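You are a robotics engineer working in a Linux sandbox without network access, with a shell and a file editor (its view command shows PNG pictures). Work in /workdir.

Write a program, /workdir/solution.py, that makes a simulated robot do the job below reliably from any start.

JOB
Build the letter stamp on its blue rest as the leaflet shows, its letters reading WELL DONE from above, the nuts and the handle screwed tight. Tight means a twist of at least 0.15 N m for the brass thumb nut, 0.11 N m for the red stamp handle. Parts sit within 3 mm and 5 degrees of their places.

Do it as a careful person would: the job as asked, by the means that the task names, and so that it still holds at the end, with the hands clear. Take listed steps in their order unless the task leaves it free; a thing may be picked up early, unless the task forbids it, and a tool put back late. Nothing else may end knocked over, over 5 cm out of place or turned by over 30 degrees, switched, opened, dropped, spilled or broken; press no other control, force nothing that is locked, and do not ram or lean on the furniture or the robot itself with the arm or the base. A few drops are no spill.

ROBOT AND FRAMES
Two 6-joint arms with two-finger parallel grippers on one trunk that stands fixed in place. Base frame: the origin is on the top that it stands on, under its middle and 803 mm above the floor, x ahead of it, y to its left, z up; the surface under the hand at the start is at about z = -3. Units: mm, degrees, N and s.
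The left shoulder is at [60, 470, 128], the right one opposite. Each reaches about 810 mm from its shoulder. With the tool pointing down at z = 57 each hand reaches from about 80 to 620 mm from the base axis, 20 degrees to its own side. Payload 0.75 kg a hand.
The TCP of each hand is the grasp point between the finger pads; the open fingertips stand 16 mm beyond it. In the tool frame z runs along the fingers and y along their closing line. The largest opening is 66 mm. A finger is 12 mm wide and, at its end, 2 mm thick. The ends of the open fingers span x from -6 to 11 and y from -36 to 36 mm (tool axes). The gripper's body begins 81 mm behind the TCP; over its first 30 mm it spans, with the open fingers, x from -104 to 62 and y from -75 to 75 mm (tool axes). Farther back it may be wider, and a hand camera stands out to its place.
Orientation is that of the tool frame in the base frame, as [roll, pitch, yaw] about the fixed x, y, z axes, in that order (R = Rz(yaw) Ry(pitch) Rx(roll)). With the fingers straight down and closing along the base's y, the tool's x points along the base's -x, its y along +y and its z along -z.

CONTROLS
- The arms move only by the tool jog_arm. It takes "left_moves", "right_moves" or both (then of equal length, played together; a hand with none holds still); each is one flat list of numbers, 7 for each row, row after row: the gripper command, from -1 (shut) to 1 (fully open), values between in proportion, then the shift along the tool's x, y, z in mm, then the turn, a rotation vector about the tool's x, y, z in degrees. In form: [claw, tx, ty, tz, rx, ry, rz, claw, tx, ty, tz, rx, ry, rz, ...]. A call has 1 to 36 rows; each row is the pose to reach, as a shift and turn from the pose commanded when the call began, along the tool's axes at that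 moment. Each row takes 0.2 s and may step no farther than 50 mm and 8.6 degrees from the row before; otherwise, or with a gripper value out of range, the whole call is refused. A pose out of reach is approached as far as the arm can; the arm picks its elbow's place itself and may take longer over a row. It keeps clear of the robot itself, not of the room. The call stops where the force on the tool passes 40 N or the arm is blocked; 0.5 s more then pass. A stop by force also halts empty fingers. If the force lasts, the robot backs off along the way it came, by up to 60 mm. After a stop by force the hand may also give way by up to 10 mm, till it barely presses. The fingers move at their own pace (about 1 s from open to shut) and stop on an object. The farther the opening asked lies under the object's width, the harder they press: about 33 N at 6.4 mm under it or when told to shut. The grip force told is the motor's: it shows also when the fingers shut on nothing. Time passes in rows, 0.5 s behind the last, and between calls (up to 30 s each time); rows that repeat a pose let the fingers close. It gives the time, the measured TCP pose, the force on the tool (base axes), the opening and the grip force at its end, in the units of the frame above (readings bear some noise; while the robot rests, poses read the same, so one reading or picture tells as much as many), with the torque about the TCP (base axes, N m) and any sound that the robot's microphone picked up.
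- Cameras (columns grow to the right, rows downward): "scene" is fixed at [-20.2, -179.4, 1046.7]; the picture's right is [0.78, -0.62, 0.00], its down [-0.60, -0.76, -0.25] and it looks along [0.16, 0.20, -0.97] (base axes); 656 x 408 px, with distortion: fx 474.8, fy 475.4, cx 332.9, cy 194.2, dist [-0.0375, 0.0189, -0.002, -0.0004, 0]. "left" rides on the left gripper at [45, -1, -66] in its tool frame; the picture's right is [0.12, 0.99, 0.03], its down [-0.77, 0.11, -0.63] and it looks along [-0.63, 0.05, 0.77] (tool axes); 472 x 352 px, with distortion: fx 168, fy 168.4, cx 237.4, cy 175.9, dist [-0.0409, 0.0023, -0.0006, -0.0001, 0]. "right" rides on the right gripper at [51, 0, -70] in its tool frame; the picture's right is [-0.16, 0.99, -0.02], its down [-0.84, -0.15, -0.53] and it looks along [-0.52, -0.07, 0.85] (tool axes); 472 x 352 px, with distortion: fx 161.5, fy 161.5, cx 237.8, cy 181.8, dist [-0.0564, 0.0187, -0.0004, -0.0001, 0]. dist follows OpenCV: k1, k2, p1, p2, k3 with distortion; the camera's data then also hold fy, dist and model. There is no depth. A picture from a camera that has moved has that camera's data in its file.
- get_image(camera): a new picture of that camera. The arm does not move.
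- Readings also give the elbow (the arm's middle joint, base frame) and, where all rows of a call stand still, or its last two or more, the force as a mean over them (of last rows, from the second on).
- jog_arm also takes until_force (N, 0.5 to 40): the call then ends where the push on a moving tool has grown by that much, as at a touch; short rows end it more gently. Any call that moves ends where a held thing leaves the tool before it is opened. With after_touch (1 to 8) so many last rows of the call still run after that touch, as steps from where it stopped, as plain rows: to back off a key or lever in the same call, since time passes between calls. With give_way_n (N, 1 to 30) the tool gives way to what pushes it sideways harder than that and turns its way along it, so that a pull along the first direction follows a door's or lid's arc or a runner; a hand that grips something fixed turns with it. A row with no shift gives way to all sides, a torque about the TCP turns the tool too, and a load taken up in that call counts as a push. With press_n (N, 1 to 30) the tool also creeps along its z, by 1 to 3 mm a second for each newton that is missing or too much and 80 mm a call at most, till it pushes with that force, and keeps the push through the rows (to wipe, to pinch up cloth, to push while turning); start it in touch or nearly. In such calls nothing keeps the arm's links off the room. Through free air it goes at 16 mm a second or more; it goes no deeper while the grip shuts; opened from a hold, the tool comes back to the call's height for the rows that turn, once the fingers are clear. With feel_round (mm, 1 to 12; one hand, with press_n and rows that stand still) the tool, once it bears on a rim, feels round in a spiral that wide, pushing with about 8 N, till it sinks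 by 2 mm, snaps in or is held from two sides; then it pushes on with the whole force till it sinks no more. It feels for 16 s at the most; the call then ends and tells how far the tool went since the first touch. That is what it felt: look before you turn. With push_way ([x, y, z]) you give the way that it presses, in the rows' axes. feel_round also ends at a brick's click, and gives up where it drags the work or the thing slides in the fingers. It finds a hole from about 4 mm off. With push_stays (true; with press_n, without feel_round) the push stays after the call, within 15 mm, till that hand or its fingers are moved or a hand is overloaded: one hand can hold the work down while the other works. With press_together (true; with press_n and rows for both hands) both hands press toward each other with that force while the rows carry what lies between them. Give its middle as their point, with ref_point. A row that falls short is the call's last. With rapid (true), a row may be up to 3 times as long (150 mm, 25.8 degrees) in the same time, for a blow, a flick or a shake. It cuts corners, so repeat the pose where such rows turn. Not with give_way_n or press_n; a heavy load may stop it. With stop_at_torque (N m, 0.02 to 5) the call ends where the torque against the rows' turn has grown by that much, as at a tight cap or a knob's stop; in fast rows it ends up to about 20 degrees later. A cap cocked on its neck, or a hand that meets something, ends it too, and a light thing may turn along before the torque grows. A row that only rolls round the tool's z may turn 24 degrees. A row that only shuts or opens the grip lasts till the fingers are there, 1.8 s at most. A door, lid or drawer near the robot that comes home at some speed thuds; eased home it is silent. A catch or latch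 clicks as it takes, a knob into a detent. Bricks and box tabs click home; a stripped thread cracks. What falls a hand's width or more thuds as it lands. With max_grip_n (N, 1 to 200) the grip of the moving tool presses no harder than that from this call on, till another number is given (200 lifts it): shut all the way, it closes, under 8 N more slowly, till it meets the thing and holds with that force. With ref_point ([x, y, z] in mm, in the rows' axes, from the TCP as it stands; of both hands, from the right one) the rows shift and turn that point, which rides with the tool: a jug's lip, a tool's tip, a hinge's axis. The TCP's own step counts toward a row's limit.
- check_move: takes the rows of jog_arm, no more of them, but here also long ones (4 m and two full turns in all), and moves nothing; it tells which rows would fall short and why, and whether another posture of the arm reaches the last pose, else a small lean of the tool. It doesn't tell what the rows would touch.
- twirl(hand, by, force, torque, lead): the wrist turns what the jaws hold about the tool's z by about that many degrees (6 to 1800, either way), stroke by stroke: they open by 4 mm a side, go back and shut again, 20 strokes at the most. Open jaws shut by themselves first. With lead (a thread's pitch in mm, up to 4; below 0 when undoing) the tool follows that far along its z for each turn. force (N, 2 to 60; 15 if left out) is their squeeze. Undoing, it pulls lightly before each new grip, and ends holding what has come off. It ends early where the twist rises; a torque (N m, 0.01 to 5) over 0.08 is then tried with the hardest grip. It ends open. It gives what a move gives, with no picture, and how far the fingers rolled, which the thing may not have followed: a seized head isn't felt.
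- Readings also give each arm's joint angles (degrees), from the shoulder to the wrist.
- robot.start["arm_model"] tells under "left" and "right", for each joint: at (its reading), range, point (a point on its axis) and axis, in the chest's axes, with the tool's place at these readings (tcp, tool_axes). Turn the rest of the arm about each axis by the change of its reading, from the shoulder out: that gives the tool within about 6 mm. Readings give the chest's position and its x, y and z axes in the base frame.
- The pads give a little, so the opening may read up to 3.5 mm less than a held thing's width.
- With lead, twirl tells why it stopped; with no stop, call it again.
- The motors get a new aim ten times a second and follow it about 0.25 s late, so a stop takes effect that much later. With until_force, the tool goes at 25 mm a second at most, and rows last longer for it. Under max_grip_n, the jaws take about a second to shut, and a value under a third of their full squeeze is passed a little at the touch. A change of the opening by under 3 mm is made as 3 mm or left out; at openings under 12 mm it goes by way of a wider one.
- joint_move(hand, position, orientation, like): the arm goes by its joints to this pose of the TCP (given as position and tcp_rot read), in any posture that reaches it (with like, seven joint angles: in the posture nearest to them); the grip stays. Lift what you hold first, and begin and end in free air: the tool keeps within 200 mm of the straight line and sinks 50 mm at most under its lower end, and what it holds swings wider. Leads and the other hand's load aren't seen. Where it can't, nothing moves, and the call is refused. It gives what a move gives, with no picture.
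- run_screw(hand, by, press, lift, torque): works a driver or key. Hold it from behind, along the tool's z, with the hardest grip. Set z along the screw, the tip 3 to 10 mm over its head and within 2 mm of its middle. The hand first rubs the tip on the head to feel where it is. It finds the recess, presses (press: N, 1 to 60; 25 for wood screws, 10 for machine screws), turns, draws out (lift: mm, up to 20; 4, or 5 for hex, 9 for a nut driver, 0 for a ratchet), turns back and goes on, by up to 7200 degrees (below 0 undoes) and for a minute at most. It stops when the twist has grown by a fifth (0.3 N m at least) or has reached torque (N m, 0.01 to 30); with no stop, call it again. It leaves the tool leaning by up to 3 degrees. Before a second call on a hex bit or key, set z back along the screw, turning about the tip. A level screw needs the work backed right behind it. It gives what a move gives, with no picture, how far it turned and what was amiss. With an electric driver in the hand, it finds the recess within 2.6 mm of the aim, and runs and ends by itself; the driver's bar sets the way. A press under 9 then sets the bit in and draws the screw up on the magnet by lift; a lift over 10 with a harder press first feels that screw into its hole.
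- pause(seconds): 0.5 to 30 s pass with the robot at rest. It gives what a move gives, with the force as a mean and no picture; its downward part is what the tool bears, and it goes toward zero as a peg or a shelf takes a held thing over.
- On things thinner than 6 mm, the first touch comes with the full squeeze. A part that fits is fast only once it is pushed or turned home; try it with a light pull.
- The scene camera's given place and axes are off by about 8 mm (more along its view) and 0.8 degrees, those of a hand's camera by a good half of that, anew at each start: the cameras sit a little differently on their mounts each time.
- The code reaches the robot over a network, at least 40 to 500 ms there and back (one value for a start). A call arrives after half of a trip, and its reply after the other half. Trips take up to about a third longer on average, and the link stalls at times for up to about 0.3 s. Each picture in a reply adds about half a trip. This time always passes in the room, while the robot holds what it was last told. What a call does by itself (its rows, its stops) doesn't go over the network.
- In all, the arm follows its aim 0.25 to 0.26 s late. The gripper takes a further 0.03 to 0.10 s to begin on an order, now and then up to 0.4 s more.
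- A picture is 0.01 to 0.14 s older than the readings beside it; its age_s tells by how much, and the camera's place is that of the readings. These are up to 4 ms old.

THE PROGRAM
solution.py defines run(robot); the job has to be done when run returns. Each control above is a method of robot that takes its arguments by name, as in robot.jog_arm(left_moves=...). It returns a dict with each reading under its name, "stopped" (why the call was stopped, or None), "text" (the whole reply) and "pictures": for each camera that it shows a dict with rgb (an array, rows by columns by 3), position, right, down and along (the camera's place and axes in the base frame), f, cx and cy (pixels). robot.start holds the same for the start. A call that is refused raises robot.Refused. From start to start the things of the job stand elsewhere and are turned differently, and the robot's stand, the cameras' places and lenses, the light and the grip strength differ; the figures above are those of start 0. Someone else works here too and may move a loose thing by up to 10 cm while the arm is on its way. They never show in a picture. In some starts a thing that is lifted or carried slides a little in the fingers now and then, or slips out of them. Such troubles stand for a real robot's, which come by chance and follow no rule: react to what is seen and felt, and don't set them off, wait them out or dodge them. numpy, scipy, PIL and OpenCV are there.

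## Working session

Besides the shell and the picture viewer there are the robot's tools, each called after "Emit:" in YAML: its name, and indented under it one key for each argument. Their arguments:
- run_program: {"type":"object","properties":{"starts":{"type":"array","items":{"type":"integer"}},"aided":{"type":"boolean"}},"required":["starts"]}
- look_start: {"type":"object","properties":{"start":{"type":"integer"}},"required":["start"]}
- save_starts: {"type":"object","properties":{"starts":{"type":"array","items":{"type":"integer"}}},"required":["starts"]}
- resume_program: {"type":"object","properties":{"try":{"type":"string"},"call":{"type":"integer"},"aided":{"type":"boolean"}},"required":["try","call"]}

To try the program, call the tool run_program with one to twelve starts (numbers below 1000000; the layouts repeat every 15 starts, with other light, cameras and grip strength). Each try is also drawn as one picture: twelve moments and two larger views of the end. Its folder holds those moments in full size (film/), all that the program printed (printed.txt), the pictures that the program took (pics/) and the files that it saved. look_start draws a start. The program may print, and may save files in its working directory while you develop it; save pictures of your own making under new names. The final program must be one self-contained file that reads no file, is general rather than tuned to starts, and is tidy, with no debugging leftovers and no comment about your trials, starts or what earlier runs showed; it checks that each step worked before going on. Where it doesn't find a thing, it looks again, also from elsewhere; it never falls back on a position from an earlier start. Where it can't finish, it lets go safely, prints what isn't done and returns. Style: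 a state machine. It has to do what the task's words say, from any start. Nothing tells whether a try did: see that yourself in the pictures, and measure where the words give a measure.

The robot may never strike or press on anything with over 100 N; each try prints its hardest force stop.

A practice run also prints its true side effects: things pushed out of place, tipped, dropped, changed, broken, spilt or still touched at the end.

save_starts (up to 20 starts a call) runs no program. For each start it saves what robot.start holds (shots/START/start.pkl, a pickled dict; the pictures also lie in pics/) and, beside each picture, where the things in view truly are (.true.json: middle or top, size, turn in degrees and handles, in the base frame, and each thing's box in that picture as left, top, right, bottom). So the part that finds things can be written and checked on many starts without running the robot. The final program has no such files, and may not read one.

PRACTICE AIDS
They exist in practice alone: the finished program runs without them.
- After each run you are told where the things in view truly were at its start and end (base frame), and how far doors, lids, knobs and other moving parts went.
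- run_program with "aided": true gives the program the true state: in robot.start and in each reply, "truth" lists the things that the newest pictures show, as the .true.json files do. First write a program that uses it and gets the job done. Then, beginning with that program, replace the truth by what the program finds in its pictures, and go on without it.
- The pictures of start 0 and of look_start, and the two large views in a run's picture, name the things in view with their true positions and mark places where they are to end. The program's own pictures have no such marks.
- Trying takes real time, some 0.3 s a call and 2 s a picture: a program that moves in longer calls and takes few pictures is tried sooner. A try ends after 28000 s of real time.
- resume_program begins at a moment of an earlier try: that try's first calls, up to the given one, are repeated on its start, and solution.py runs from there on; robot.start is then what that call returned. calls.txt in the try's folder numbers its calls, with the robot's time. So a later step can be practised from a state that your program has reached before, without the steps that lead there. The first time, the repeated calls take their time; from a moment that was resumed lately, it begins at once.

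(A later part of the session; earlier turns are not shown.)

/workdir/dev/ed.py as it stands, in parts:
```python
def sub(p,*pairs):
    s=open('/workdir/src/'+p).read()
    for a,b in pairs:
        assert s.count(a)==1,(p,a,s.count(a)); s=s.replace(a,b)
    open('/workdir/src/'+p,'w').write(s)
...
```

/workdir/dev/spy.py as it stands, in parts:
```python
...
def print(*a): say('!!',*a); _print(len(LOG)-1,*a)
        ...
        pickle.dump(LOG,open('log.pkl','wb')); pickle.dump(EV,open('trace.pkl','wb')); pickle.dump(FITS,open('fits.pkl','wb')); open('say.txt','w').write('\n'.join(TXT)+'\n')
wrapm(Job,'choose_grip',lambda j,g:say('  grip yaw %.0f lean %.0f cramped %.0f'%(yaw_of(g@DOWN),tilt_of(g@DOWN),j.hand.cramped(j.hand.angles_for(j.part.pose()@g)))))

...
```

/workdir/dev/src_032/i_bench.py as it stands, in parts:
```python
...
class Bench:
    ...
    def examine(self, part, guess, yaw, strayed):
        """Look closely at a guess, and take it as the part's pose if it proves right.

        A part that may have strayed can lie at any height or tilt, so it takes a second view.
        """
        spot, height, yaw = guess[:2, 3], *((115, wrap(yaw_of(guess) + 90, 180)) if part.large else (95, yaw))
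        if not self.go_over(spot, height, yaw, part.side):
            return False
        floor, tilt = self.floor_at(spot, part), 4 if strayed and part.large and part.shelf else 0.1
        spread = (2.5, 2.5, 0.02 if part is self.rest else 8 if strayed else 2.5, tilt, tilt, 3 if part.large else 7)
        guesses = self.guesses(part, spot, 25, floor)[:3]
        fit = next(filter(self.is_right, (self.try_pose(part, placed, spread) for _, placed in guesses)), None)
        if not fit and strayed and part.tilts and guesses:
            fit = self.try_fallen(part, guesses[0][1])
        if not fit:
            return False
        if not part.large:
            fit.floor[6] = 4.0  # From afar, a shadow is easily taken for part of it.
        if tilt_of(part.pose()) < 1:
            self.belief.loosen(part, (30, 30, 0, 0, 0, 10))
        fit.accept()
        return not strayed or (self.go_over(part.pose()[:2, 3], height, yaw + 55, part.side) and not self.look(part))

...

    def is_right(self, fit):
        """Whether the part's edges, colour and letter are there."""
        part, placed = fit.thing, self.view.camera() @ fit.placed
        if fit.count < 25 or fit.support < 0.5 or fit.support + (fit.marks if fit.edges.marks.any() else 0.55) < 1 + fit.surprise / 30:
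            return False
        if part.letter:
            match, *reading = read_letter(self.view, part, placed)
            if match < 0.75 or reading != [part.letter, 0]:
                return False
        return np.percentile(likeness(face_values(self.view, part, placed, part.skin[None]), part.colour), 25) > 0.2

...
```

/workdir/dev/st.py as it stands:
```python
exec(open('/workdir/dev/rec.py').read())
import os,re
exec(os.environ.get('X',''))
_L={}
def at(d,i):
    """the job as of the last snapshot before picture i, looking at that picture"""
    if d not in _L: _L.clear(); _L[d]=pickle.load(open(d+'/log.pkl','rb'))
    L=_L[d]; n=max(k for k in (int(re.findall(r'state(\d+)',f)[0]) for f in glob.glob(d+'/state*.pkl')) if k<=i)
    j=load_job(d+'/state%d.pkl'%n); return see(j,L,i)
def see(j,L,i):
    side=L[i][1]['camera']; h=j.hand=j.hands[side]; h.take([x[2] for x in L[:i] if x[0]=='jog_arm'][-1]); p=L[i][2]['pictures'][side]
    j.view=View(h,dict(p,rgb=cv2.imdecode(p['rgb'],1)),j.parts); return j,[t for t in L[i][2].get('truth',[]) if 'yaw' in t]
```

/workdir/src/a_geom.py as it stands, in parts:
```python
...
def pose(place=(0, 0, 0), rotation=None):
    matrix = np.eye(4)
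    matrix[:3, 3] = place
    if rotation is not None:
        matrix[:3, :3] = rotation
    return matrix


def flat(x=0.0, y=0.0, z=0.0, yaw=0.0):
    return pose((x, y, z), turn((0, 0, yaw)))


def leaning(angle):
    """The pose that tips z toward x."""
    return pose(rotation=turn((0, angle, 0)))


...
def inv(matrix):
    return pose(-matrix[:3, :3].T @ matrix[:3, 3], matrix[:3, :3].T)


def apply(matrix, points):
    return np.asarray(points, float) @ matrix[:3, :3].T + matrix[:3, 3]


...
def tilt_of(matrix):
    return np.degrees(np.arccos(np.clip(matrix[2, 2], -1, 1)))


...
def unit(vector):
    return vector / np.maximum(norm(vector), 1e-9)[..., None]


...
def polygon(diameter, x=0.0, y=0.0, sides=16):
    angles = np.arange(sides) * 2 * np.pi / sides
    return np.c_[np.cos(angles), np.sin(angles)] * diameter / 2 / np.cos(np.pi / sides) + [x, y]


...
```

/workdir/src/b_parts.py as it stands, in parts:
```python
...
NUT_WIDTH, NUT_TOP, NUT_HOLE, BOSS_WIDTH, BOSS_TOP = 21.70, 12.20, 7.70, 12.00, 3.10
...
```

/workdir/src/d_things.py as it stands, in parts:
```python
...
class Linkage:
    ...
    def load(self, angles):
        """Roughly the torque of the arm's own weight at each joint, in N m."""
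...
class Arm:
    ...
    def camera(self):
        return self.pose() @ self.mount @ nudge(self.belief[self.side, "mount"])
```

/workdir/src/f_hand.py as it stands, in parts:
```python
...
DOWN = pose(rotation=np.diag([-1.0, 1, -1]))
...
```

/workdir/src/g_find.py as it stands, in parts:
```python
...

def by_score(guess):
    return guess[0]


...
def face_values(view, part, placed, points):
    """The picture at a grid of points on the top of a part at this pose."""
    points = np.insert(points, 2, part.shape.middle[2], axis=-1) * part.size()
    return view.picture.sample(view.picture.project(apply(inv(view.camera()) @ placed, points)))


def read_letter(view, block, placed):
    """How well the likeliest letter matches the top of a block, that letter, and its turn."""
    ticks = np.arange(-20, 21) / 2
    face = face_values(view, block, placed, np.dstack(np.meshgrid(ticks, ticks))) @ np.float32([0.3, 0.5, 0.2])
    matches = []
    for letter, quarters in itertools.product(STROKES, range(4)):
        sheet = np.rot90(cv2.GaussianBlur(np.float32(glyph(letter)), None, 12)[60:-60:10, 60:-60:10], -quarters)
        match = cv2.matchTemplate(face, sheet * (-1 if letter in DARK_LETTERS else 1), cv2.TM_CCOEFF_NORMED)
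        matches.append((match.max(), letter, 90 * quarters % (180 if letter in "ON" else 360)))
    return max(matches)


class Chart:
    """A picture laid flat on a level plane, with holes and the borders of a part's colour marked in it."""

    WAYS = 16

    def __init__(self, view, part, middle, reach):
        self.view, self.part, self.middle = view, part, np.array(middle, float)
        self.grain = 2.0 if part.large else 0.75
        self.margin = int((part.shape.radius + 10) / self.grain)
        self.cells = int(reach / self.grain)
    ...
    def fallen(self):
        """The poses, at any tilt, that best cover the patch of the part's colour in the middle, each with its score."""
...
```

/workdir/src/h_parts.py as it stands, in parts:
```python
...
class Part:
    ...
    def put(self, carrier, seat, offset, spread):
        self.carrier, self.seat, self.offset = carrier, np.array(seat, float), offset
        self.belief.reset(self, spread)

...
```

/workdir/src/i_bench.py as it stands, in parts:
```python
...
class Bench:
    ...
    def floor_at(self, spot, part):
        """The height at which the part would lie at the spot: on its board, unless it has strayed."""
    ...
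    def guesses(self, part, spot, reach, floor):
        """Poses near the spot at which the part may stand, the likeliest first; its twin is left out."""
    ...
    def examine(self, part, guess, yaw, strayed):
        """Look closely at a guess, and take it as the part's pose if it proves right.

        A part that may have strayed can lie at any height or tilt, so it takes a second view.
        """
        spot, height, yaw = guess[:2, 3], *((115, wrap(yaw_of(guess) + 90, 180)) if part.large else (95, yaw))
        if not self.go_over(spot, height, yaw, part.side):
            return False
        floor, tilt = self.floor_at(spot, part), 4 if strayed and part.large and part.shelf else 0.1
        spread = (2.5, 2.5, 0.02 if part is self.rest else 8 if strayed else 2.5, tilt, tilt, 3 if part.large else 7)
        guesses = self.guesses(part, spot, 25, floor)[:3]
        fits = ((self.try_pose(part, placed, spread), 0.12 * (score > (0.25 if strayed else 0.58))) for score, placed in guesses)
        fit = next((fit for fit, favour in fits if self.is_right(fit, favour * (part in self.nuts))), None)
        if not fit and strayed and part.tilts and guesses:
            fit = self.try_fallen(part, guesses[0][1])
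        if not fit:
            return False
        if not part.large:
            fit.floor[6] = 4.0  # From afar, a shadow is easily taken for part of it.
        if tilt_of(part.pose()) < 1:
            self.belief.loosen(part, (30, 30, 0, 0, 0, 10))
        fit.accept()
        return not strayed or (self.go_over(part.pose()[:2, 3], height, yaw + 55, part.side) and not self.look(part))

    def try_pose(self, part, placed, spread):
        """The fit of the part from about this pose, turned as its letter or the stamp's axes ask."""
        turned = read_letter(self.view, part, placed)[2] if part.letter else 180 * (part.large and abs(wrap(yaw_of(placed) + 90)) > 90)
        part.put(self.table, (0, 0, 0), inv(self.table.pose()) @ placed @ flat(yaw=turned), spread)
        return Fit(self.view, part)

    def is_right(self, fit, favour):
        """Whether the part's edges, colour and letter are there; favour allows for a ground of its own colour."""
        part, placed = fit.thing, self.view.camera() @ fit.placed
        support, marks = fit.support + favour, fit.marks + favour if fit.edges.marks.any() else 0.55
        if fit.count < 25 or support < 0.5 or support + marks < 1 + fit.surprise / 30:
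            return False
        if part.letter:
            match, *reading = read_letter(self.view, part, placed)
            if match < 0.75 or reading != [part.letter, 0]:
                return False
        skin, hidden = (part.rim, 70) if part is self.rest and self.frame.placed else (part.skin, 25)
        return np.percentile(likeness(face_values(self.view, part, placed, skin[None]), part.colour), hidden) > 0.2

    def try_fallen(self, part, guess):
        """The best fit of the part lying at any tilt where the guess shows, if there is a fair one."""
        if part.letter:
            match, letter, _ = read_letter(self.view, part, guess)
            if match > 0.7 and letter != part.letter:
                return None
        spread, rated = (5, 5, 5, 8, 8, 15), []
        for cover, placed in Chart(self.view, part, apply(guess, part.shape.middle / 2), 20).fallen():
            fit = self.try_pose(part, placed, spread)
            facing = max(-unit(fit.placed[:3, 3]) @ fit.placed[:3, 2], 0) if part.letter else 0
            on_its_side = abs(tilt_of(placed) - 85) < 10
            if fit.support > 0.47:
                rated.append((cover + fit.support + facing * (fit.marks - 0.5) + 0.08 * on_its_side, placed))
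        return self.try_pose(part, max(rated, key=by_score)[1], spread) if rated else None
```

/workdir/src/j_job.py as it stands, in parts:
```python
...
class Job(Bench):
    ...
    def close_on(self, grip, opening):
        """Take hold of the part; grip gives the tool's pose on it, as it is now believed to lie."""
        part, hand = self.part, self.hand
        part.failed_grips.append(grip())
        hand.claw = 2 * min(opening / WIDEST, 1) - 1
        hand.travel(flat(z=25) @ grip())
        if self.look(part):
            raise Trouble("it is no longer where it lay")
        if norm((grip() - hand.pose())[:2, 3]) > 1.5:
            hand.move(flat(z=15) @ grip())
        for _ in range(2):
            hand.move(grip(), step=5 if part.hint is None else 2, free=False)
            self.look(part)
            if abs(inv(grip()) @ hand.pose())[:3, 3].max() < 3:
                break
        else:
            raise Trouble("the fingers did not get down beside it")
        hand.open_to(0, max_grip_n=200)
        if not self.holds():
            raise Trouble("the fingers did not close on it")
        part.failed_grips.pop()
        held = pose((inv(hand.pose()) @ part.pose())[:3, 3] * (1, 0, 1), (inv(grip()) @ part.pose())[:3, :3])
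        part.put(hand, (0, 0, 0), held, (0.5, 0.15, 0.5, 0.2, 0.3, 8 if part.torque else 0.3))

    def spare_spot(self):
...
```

```bash
cd /workdir && export OMP_NUM_THREADS=1 && cat > dev/n6.py <<'E'
exec(open('/workdir/dev/st.py').read())
OUT=pickle.load(open('/tmp/nuts.pkl','rb')); R=[]
for r,i,name,spot,j in OUT:
    part=j.nuts[1]; part.hint=None; part.carrier=None
    g=j.guesses(part,spot,25,j.floor_at(spot,part))[0]
    f=j.try_pose(part,g[1],(2.5,2.5,8,.1,.1,7))
    if not f.count: continue
    P=j.view.camera()@f.placed
    rad=np.arange(4.6,8.7,.8); ang=np.arange(24)*np.pi/12
    pts=rad[:,None,None]*np.c_[np.cos(ang),np.sin(ang)][None]
    v=np.log(face_values(j.view,part,P,pts)@np.float32([.3,.5,.2])+10)
    A=np.c_[np.ones(v.size),pts.reshape(-1,2)]; res=v.ravel()-A@np.linalg.lstsq(A,v.ravel(),rcond=None)[0]
    d2=np.diff(v,2,axis=0)
    hole=np.log(face_values(j.view,part,P,pts*.3)@np.float32([.3,.5,.2])+10)
    f2=j.try_pose(part,g[1]@flat(z=NUT_TOP)@leaning(180),(2.5,2.5,8,.1,.1,7))
    R.append((name,r,i,'%.2f up %.2f/%.2f down %.2f/%.2f rough %.3f d2 %.3f hole %.2f faint %.1f'%(g[0],f.support,f.marks,f2.support,f2.marks,res.std(),d2.std(),v.mean()-np.percentile(hole,20),j.view.picture.faint)))
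for x in sorted(R,key=lambda x:(x[0],x[3].split('rough')[1])): print(*x)
E
python dev/n6.py | cut -c1-130 | awk 'NR%2==0 || NR>52'
```

```text
('brass', 0) 042_70 56 0.84 up 0.66/0.45 down 0.52/0.33 rough 0.014 d2 0.021 hole 0.53 faint 4.1
('brass', 0) 043_70 52 0.80 up 0.75/0.63 down 0.62/0.82 rough 0.014 d2 0.022 hole 0.68 faint 3.5
('brass', 0) 043_70 56 0.79 up 0.73/0.66 down 0.56/0.62 rough 0.016 d2 0.021 hole 0.57 faint 4.0
('brass', 0) 035_49 44 0.74 up 0.66/0.59 down 0.48/0.27 rough 0.017 d2 0.020 hole 1.05 faint 4.1
('brass', 0) 043_69 44 0.66 up 0.87/0.86 down 0.68/0.81 rough 0.018 d2 0.024 hole 0.58 faint 3.7
('brass', 0) 042_69 44 0.73 up 0.87/0.84 down 0.62/0.83 rough 0.018 d2 0.026 hole 0.65 faint 3.7
('brass', 0) 035_44 94 0.67 up 0.74/0.68 down 0.57/0.48 rough 0.020 d2 0.027 hole 0.71 faint 4.7
('brass', 0) 039_53 40 0.68 up 0.85/0.83 down 0.65/0.81 rough 0.021 d2 0.033 hole 0.40 faint 5.4
('brass', 0) 042_72 44 0.67 up 0.74/0.76 down 0.36/0.34 rough 0.022 d2 0.032 hole 0.63 faint 5.1
('brass', 0) 041_61 38 0.71 up 0.79/0.76 down 0.62/0.74 rough 0.023 d2 0.035 hole 0.53 faint 4.3
('brass', 0) 041_63 92 0.32 up 0.69/0.61 down 0.59/0.56 rough 0.024 d2 0.036 hole 0.54 faint 4.1
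('brass', 0) 039_56 50 0.63 up 0.60/0.46 down 0.44/0.45 rough 0.025 d2 0.031 hole 0.30 faint 4.7
('brass', 0) 040_56 46 0.61 up 0.56/0.60 down 0.48/0.56 rough 0.026 d2 0.035 hole 0.51 faint 4.5
('brass', 0) 042_68 83 0.34 up 0.54/0.20 down 0.47/0.26 rough 0.026 d2 0.035 hole 0.71 faint 4.5
('brass', 0) 039_56 46 0.65 up 0.53/0.53 down 0.48/0.56 rough 0.026 d2 0.039 hole 0.64 faint 4.5
('brass', 0) 042_67 42 0.32 up 0.70/0.76 down 0.53/0.79 rough 0.027 d2 0.044 hole 0.74 faint 4.3
('brass', 0) 040_56 50 0.65 up 0.59/0.44 down 0.45/0.44 rough 0.028 d2 0.037 hole 0.36 faint 4.7
('brass', 0) 043_68 54 0.30 up 0.60/0.36 down 0.48/0.35 rough 0.028 d2 0.042 hole 0.36 faint 4.6
('brass', 0) 041_60 40 0.45 up 0.69/0.57 down 0.59/0.65 rough 0.029 d2 0.041 hole 0.65 faint 5.5
('brass', 0) 041_62 42 0.52 up 0.80/0.78 down 0.60/0.80 rough 0.030 d2 0.046 hole 0.64 faint 5.4
('brass', 0) 043_61 40 0.73 up 0.72/0.53 down 0.60/0.39 rough 0.031 d2 0.045 hole 0.53 faint 4.3
('brass', 0) 042_68 44 0.34 up 0.51/0.33 down 0.47/0.44 rough 0.032 d2 0.045 hole 0.68 faint 4.5
('brass', 0) 042_65 68 0.50 up 0.62/0.65 down 0.55/0.63 rough 0.033 d2 0.059 hole 0.78 faint 6.5
('brass', 0) 042_65 64 0.57 up 0.71/0.65 down 0.61/0.66 rough 0.034 d2 0.052 hole 0.70 faint 6.2
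('brass', 0) 041_62 46 0.46 up 0.78/0.61 down 0.58/0.51 rough 0.036 d2 0.048 hole 0.51 faint 5.5
('brass', 0) 043_62 58 0.52 up 0.78/0.76 down 0.55/0.68 rough 0.036 d2 0.050 hole 0.63 faint 5.3
('brass', 0) 039_51 311 0.68 up 0.73/0.70 down 0.61/0.80 rough 0.037 d2 0.047 hole 0.98 faint 4.1
('brass', 0) 040_34 46 0.55 up 0.67/0.59 down 0.56/0.66 rough 0.038 d2 0.046 hole 0.76 faint 5.7
('brass', 0) 043_62 231 0.41 up 0.61/0.68 down 0.46/1.00 rough 0.038 d2 0.047 hole 1.32 faint 5.5
('brass', 0) 043_68 82 0.32 up 0.51/0.26 down 0.22/0.17 rough 0.039 d2 0.045 hole 0.45 faint 4.6
('brass', 0) 040_34 42 0.62 up 0.64/0.69 down 0.45/0.30 rough 0.039 d2 0.058 hole 1.15 faint 5.6
('brass', 0) 043_60 54 0.45 up 0.74/0.57 down 0.59/0.60 rough 0.040 d2 0.047 hole 0.80 faint 5.6
('brass', 0) 043_62 210 0.46 up 0.61/0.62 down 0.49/0.56 rough 0.041 d2 0.052 hole 0.70 faint 5.4
('brass', 0) 043_62 80 0.36 up 0.71/0.74 down 0.58/0.71 rough 0.042 d2 0.040 hole 1.64 faint 5.4
('brass', 0) 043_62 137 0.31 up 0.59/0.48 down 0.41/0.54 rough 0.049 d2 0.067 hole 1.47 faint 5.4
('brass', 0) 042_68 115 0.34 up 0.62/0.50 down 0.48/0.52 rough 0.063 d2 0.040 hole 1.00 faint 4.5
('brass', 1) 043_70 74 0.65 up 0.80/0.78 down 0.55/0.75 rough 0.025 d2 0.026 hole 0.79 faint 3.3
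('brass', 13) 043_70 95 0.67 up 0.56/0.61 down 0.28/0.41 rough 0.019 d2 0.024 hole 1.32 faint 3.5
('brass', 24) 043_61 62 0.60 up 0.60/0.34 down 0.28/0.09 rough 0.116 d2 0.130 hole 1.09 faint 4.4
('brass', 90) 043_61 78 0.27 up 0.40/0.30 down 0.27/0.18 rough 0.465 d2 0.108 hole 0.31 faint 4.1
('brass', 143) 042_68 524 0.33 up 0.50/0.22 down 0.42/0.32 rough 0.175 d2 0.077 hole 0.59 faint 4.5
('brass', 143) 042_68 612 0.28 up 0.59/0.23 down 0.57/0.32 rough 0.175 d2 0.091 hole 0.20 faint 4.3
('brass', 143) 042_68 644 0.27 up 0.55/0.32 down 0.55/0.42 rough 0.180 d2 0.096 hole 0.21 faint 4.3
('brass', 143) 042_68 655 0.32 up 0.52/0.23 down 0.47/0.30 rough 0.189 d2 0.078 hole 0.60 faint 4.5
('brass', 179) 043_60 78 0.29 up 0.52/0.78 down 0.38/0.31 rough 0.064 d2 0.076 hole 1.20 faint 5.3
('brass', 180) 043_62 114 0.43 up 0.66/0.56 down 0.57/0.50 rough 0.080 d2 0.109 hole 0.54 faint 5.4
('brass', 180) 043_62 255 0.23 up 0.47/0.46 down 0.51/0.54 rough 0.086 d2 0.108 hole 1.29 faint 5.4
('brass', 180) 043_62 170 0.46 up 0.69/0.76 down 0.58/0.65 rough 0.089 d2 0.108 hole 0.87 faint 5.3
('brass', 180) 043_62 182 0.44 up 0.72/0.60 down 0.69/0.85 rough 0.096 d2 0.129 hole 1.00 faint 5.7
('brass', 180) 043_62 158 0.37 up 0.62/0.55 down 0.56/0.57 rough 0.138 d2 0.181 hole 0.77 faint 5.8
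('brass', 180) 043_62 101 0.30 up 0.47/0.38 down 0.47/0.53 rough 0.182 d2 0.177 hole 0.61 faint 5.6
('none', 0) 043_60 102 0.18 up 0.21/0.20 down 0.18/0.17 rough 0.073 d2 0.042 hole 0.00 faint 5.8
('none', 0) 043_60 122 0.19 up 0.27/0.20 down 0.22/0.18 rough 0.086 d2 0.054 hole 0.12 faint 5.3
('none', 0) 043_60 108 0.24 up 0.34/0.26 down 0.25/0.28 rough 0.092 d2 0.085 hole -0.01 faint 5.3
('none', 0) 043_60 130 0.26 up 0.25/0.23 down 0.27/0.17 rough 0.102 d2 0.058 hole 0.15 faint 5.2
('none', 0) 043_60 106 0.23 up 0.47/0.43 down 0.41/0.57 rough 0.114 d2 0.089 hole 0.92 faint 5.5
('none', 0) 043_60 118 0.22 up 0.25/0.18 down 0.23/0.11 rough 0.115 d2 0.045 hole 0.08 faint 5.2
('none', 0) 043_60 120 0.22 up 0.24/0.17 down 0.24/0.17 rough 0.117 d2 0.090 hole -0.01 faint 5.4
('none', 0) 039_56 64 0.20 up 0.27/0.23 down 0.21/0.17 rough 0.121 d2 0.045 hole 0.22 faint 4.7
('none', 0) 043_60 112 0.19 up 0.24/0.13 down 0.20/0.16 rough 0.121 d2 0.090 hole -0.02 faint 5.4
('none', 0) 039_56 66 0.21 up 0.25/0.13 down 0.20/0.11 rough 0.141 d2 0.055 hole 0.19 faint 4.4
('none', 0) 043_60 132 0.22 up 0.33/0.43 down 0.26/0.24 rough 0.156 d2 0.061 hole -0.19 faint 5.2
('none', 0) 039_56 58 0.20 up 0.21/0.27 down 0.23/0.11 rough 0.173 d2 0.062 hole -0.23 faint 4.4
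('none', 0) 043_70 128 0.20 up 0.20/0.10 down 0.28/0.09 rough 0.176 d2 0.116 hole 0.17 faint 3.3
('none', 0) 043_70 136 0.22 up 0.31/0.27 down 0.34/0.23 rough 0.217 d2 0.081 hole 0.41 faint 3.3
('none', 0) 043_70 120 0.25 up 0.31/0.22 down 0.30/0.21 rough 0.234 d2 0.081 hole 0.49 faint 3.3
('none', 0) 043_70 138 0.20 up 0.30/0.20 down 0.25/0.13 rough 0.314 d2 0.156 hole -0.34 faint 3.4
('none', 0) 043_60 137 0.42 up 0.59/0.73 down 0.60/0.74 rough 0.396 d2 0.282 hole 0.69 faint 3.1
('yello', 0) 039_56 79 0.56 up 0.55/0.30 down 0.58/0.35 rough 0.243 d2 0.119 hole 0.08 faint 3.6
('yello', 0) 039_56 77 0.58 up 0.54/0.53 down 0.58/0.47 rough 0.257 d2 0.137 hole 0.26 faint 3.5
('yello', 0) 043_69 106 0.45 up 0.44/0.45 down 0.37/0.32 rough 0.264 d2 0.193 hole 0.38 faint 3.1
('yello', 0) 043_62 274 0.31 up 0.52/0.49 down 0.36/0.38 rough 0.405 d2 0.230 hole 0.19 faint 3.9
('yello', 0) 043_61 99 0.52 up 0.48/0.55 down 0.42/0.56 rough 0.434 d2 0.395 hole 0.69 faint 3.7
('yello', 0) 042_68 96 0.53 up 0.47/0.35 down 0.52/0.69 rough 0.513 d2 0.464 hole 0.88 faint 3.7
('yello', 0) 043_68 67 0.53 up 0.52/0.44 down 0.56/0.56 rough 0.514 d2 0.477 hole 0.76 faint 3.7
('yello', 0) 042_68 57 0.52 up 0.50/0.35 down 0.46/0.44 rough 0.516 d2 0.484 hole 0.64 faint 3.4
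('yello', 0) 042_68 98 0.50 up 0.47/0.39 down 0.55/0.56 rough 0.519 d2 0.510 hole 0.81 faint 3.3
('yello', 0) 042_68 63 0.53 up 0.50/0.38 down 0.56/0.32 rough 0.521 d2 0.510 hole 0.77 faint 3.7
('yello', 0) 043_68 122 0.52 up 0.50/0.50 down 0.53/0.64 rough 0.522 d2 0.498 hole 0.78 faint 3.3
('yello', 0) 043_70 143 0.54 up 0.48/0.43 down 0.47/0.52 rough 0.529 d2 0.488 hole 0.89 faint 3.5
('yello', 0) 043_68 69 0.51 up 0.55/0.55 down 0.47/0.66 rough 0.535 d2 0.520 hole 0.59 faint 3.5
```

```bash
cd /workdir && export OMP_NUM_THREADS=1 && python - <<'E'
exec(open('/workdir/dev/ed.py').read())
sub('g_find.py',('''class Chart:
''','''def shows_nut_top(view, nut, placed):
    """Whether a plain face with a dark hole is there; a nut that has strayed may show its ringed underside instead."""
    rings = np.arange(4.6, 8.7, 0.8)[:, None, None] * polygon(2, sides=24)
    face, hole = (np.log(np.maximum(face_values(view, nut, placed, rings * size) @ GREY, 0) + 10) for size in (1, 0.3))
    ringed = np.diff(face, 2, axis=0).std() > 0.0135 * view.picture.faint and nut.hint is not None
    return face.std() < 0.2 and face.mean() - np.percentile(hole, 20) > 0.2 and not ringed


class Chart:
'''),("@ np.float32([0.3, 0.5, 0.2])","@ GREY"),('''def by_score(guess):''','''GREY = np.float32([0.3, 0.5, 0.2])


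def by_score(guess):'''))
sub('i_bench.py',('''        fits = ((self.try_pose(part, placed, spread), 0.12 * (score > (0.25 if strayed else 0.58))) for score, placed in guesses)
        fit = next((fit for fit, favour in fits if self.is_right(fit, favour * (part in self.nuts))), None)
''','''        fit = next(filter(self.is_right, (self.try_pose(part, placed, spread) for _, placed in guesses)), None)
'''),('''    def is_right(self, fit, favour):
        """Whether the part's edges, colour and letter are there; favour allows for a ground of its own colour."""
        part, placed = fit.thing, self.view.camera() @ fit.placed
        support, marks = fit.support + favour, fit.marks + favour if fit.edges.marks.any() else 0.55
        if fit.count < 25 or support < 0.5 or support + marks < 1 + fit.surprise / 30:
''','''    def is_right(self, fit):
        """Whether the part's edges, colour and letter are there."""
        part, placed = fit.thing, self.view.camera() @ fit.placed
        support, marks = fit.support, fit.marks if fit.edges.marks.any() else 0.55
        if part in self.nuts:  # Brass may be as bright as its ground, and the hole's rim shines.
            support, marks = support + 0.1, 0.55 * shows_nut_top(self.view, part, placed)
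        if fit.count < 25 or support < 0.5 or support + marks < 1 + fit.surprise / 30:
'''),('''        if part.letter:
            match, letter, _ = read_letter(self.view, part, guess)
            if match > 0.7 and letter != part.letter:
                return None
''','''        match, letter, _ = max(read_letter(self.view, part, guess @ flat(yaw=yaw)) for yaw in range(0, 90, 10))
        if match > 0.75 and letter != part.letter:
            return None
'''),('''            facing = max(-unit(fit.placed[:3, 3]) @ fit.placed[:3, 2], 0) if part.letter else 0
            on_its_side = abs(tilt_of(placed) - 85) < 10
            if fit.support > 0.47:
                rated.append((cover + fit.support + facing * (fit.marks - 0.5) + 0.08 * on_its_side, placed))
''','''            facing = -unit(fit.placed[:3, 3]) @ fit.placed[:3, 2]
            if part in self.nuts and facing > 0.6 and not shows_nut_top(self.view, part, self.view.camera() @ fit.placed):
                continue
            marks = max(facing, 0) * (fit.marks - 0.5) if part.letter else 0
            on_its_side = abs(tilt_of(placed) - 85) < 10
            if fit.support > (0.47 if part.letter else 0.42):
                rated.append((cover + fit.support + marks + 0.08 * on_its_side, placed))
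'''),('''        spread, rated = (5, 5, 5, 8, 8, 15), []
        for cover, placed in Chart(self.view, part, apply(guess, part.shape.middle / 2), 20).fallen():
''','''        spread, rated = (5, 5, 5, 8, 8, 15), []
        turned_over = [(0.6, guess @ flat(z=NUT_TOP) @ leaning(180))] if part in self.nuts else []
        for cover, placed in Chart(self.view, part, apply(guess, part.shape.middle / 2), 20).fallen() + turned_over:
'''))
E
cat > dev/n7.py <<'E'
exec(open('/workdir/dev/st.py').read())
OUT=pickle.load(open('/tmp/nuts.pkl','rb')); R=[]; ok=0
for r,i,name,spot,j in OUT:
    part=j.nuts[1]; part.hint=None; part.carrier=None
    g=j.guesses(part,spot,25,j.floor_at(spot,part))[0]; res=[]
    for part.hint in (None,spot):
        f=j.try_pose(part,g[1],(2.5,2.5,2.5 if part.hint is None else 8,.1,.1,7)); res.append(bool(j.is_right(f)))
    if not f.count: continue
    if name==('brass',0) and all(res): ok+=1; continue
    f2=None if res[1] else j.try_fallen(part,g[1])
    R.append((name,r,i,res,f2 and 'tilt %.0f s %.2f'%(tilt_of(j.view.camera()@f2.placed),f2.support)))
print(ok)
for x in sorted(R,key=lambda x:x[0]): print(*x)
E
python dev/n7.py
```

```text
62
('brass', 1) 043_70 74 [True, True] None
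('brass', 13) 043_70 95 [True, True] None
('brass', 24) 043_61 62 [True, False] None
('brass', 90) 043_61 78 [False, False] None
('brass', 143) 042_68 524 [True, False] tilt 143 s 0.63
('brass', 143) 042_68 612 [False, False] tilt 158 s 0.56
('brass', 143) 042_68 644 [False, False] tilt 149 s 0.61
('brass', 143) 042_68 655 [True, False] tilt 153 s 0.57
('brass', 179) 043_60 78 [True, False] tilt 177 s 0.51
('brass', 180) 043_62 101 [False, False] tilt 103 s 0.00
('brass', 180) 043_62 114 [True, False] tilt 170 s 0.58
('brass', 180) 043_62 158 [True, False] tilt 159 s 0.61
('brass', 180) 043_62 170 [True, False] tilt 177 s 0.60
('brass', 180) 043_62 182 [True, False] tilt 179 s 0.69
('brass', 180) 043_62 255 [True, False] tilt 168 s 0.50
('none', 0) 039_56 58 [False, False] None
('none', 0) 039_56 64 [False, False] None
('none', 0) 039_56 66 [False, False] None
('none', 0) 043_60 102 [False, False] None
('none', 0) 043_60 106 [True, False] tilt 175 s 0.44
('none', 0) 043_60 108 [False, False] None
('none', 0) 043_60 112 [False, False] None
('none', 0) 043_60 118 [False, False] None
('none', 0) 043_60 120 [False, False] None
('none', 0) 043_60 122 [False, False] None
('none', 0) 043_60 130 [False, False] None
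('none', 0) 043_60 132 [False, False] None
('none', 0) 043_60 137 [False, False] None
('none', 0) 043_70 120 [False, False] None
('none', 0) 043_70 128 [False, False] None
('none', 0) 043_70 136 [False, False] None
('none', 0) 043_70 138 [False, False] None
('yello', 0) 039_56 77 [False, False] None
('yello', 0) 039_56 79 [False, False] None
('yello', 0) 042_68 57 [False, False] None
('yello', 0) 042_68 63 [False, False] None
('yello', 0) 042_68 96 [False, False] None
('yello', 0) 042_68 98 [False, False] None
('yello', 0) 043_61 99 [False, False] None
('yello', 0) 043_62 274 [False, False] None
('yello', 0) 043_68 67 [False, False] None
('yello', 0) 043_68 69 [False, False] None
('yello', 0) 043_68 122 [False, False] None
('yello', 0) 043_69 106 [False, False] None
('yello', 0) 043_70 143 [False, False] None
```

```bash
cd /workdir && export OMP_NUM_THREADS=1 && python - <<'E'
exec(open('/workdir/dev/ed.py').read())
sub('i_bench.py',('''                rated.append((cover + fit.support + marks + 0.08 * on_its_side, placed))
        return self.try_pose(part, max(rated, key=by_score)[1], spread) if rated else None
''','''                rated.append((cover + fit.support + marks + 0.08 * on_its_side, fit, part.offset))
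        _, fit, part.offset = max(rated, key=by_score, default=(0, None, pose()))
        return fit
'''))
sub('j_job.py',('''        part.put(hand, (0, 0, 0), held, (0.5, 0.15, 0.5, 0.2, 0.3, 8 if part.torque else 0.3))
''','''        tilt = spin = 0.3
        if part.torque:  # It is round, and may have lain a little askew if it had strayed.
            held, tilt, spin = held @ flat(yaw=np.degrees(np.arctan2(-held[1, 0], held[1, 1]))), 0.3 if part.hint is None else 6, 8
        part.put(hand, (0, 0, 0), held, (0.5, 0.15, 0.5, 0.2, tilt, spin))
'''))
E
python - <<'E'
exec(open('/workdir/dev/lib.py').read())
for y in (0,30,105,200):
    held=inv(flat(yaw=y)@DOWN); h=held@flat(yaw=np.degrees(np.arctan2(-held[1,0],held[1,1]))); print(h[:3,:3].ravel())
E
sed -i "s/j.hand.cramped(j.hand.angles_for(j.part.pose()@g)))))/0)))/" dev/spy.py; python dev/build.py spy stop2
```

```text
[-1.  0.  0.  0.  1.  0.  0.  0. -1.]
[-1. -0.  0.  0.  1.  0.  0.  0. -1.]
[-1.  0.  0.  0.  1.  0.  0.  0. -1.]
[-1. -0.  0. -0.  1.  0.  0.  0. -1.]
2000 lines
```

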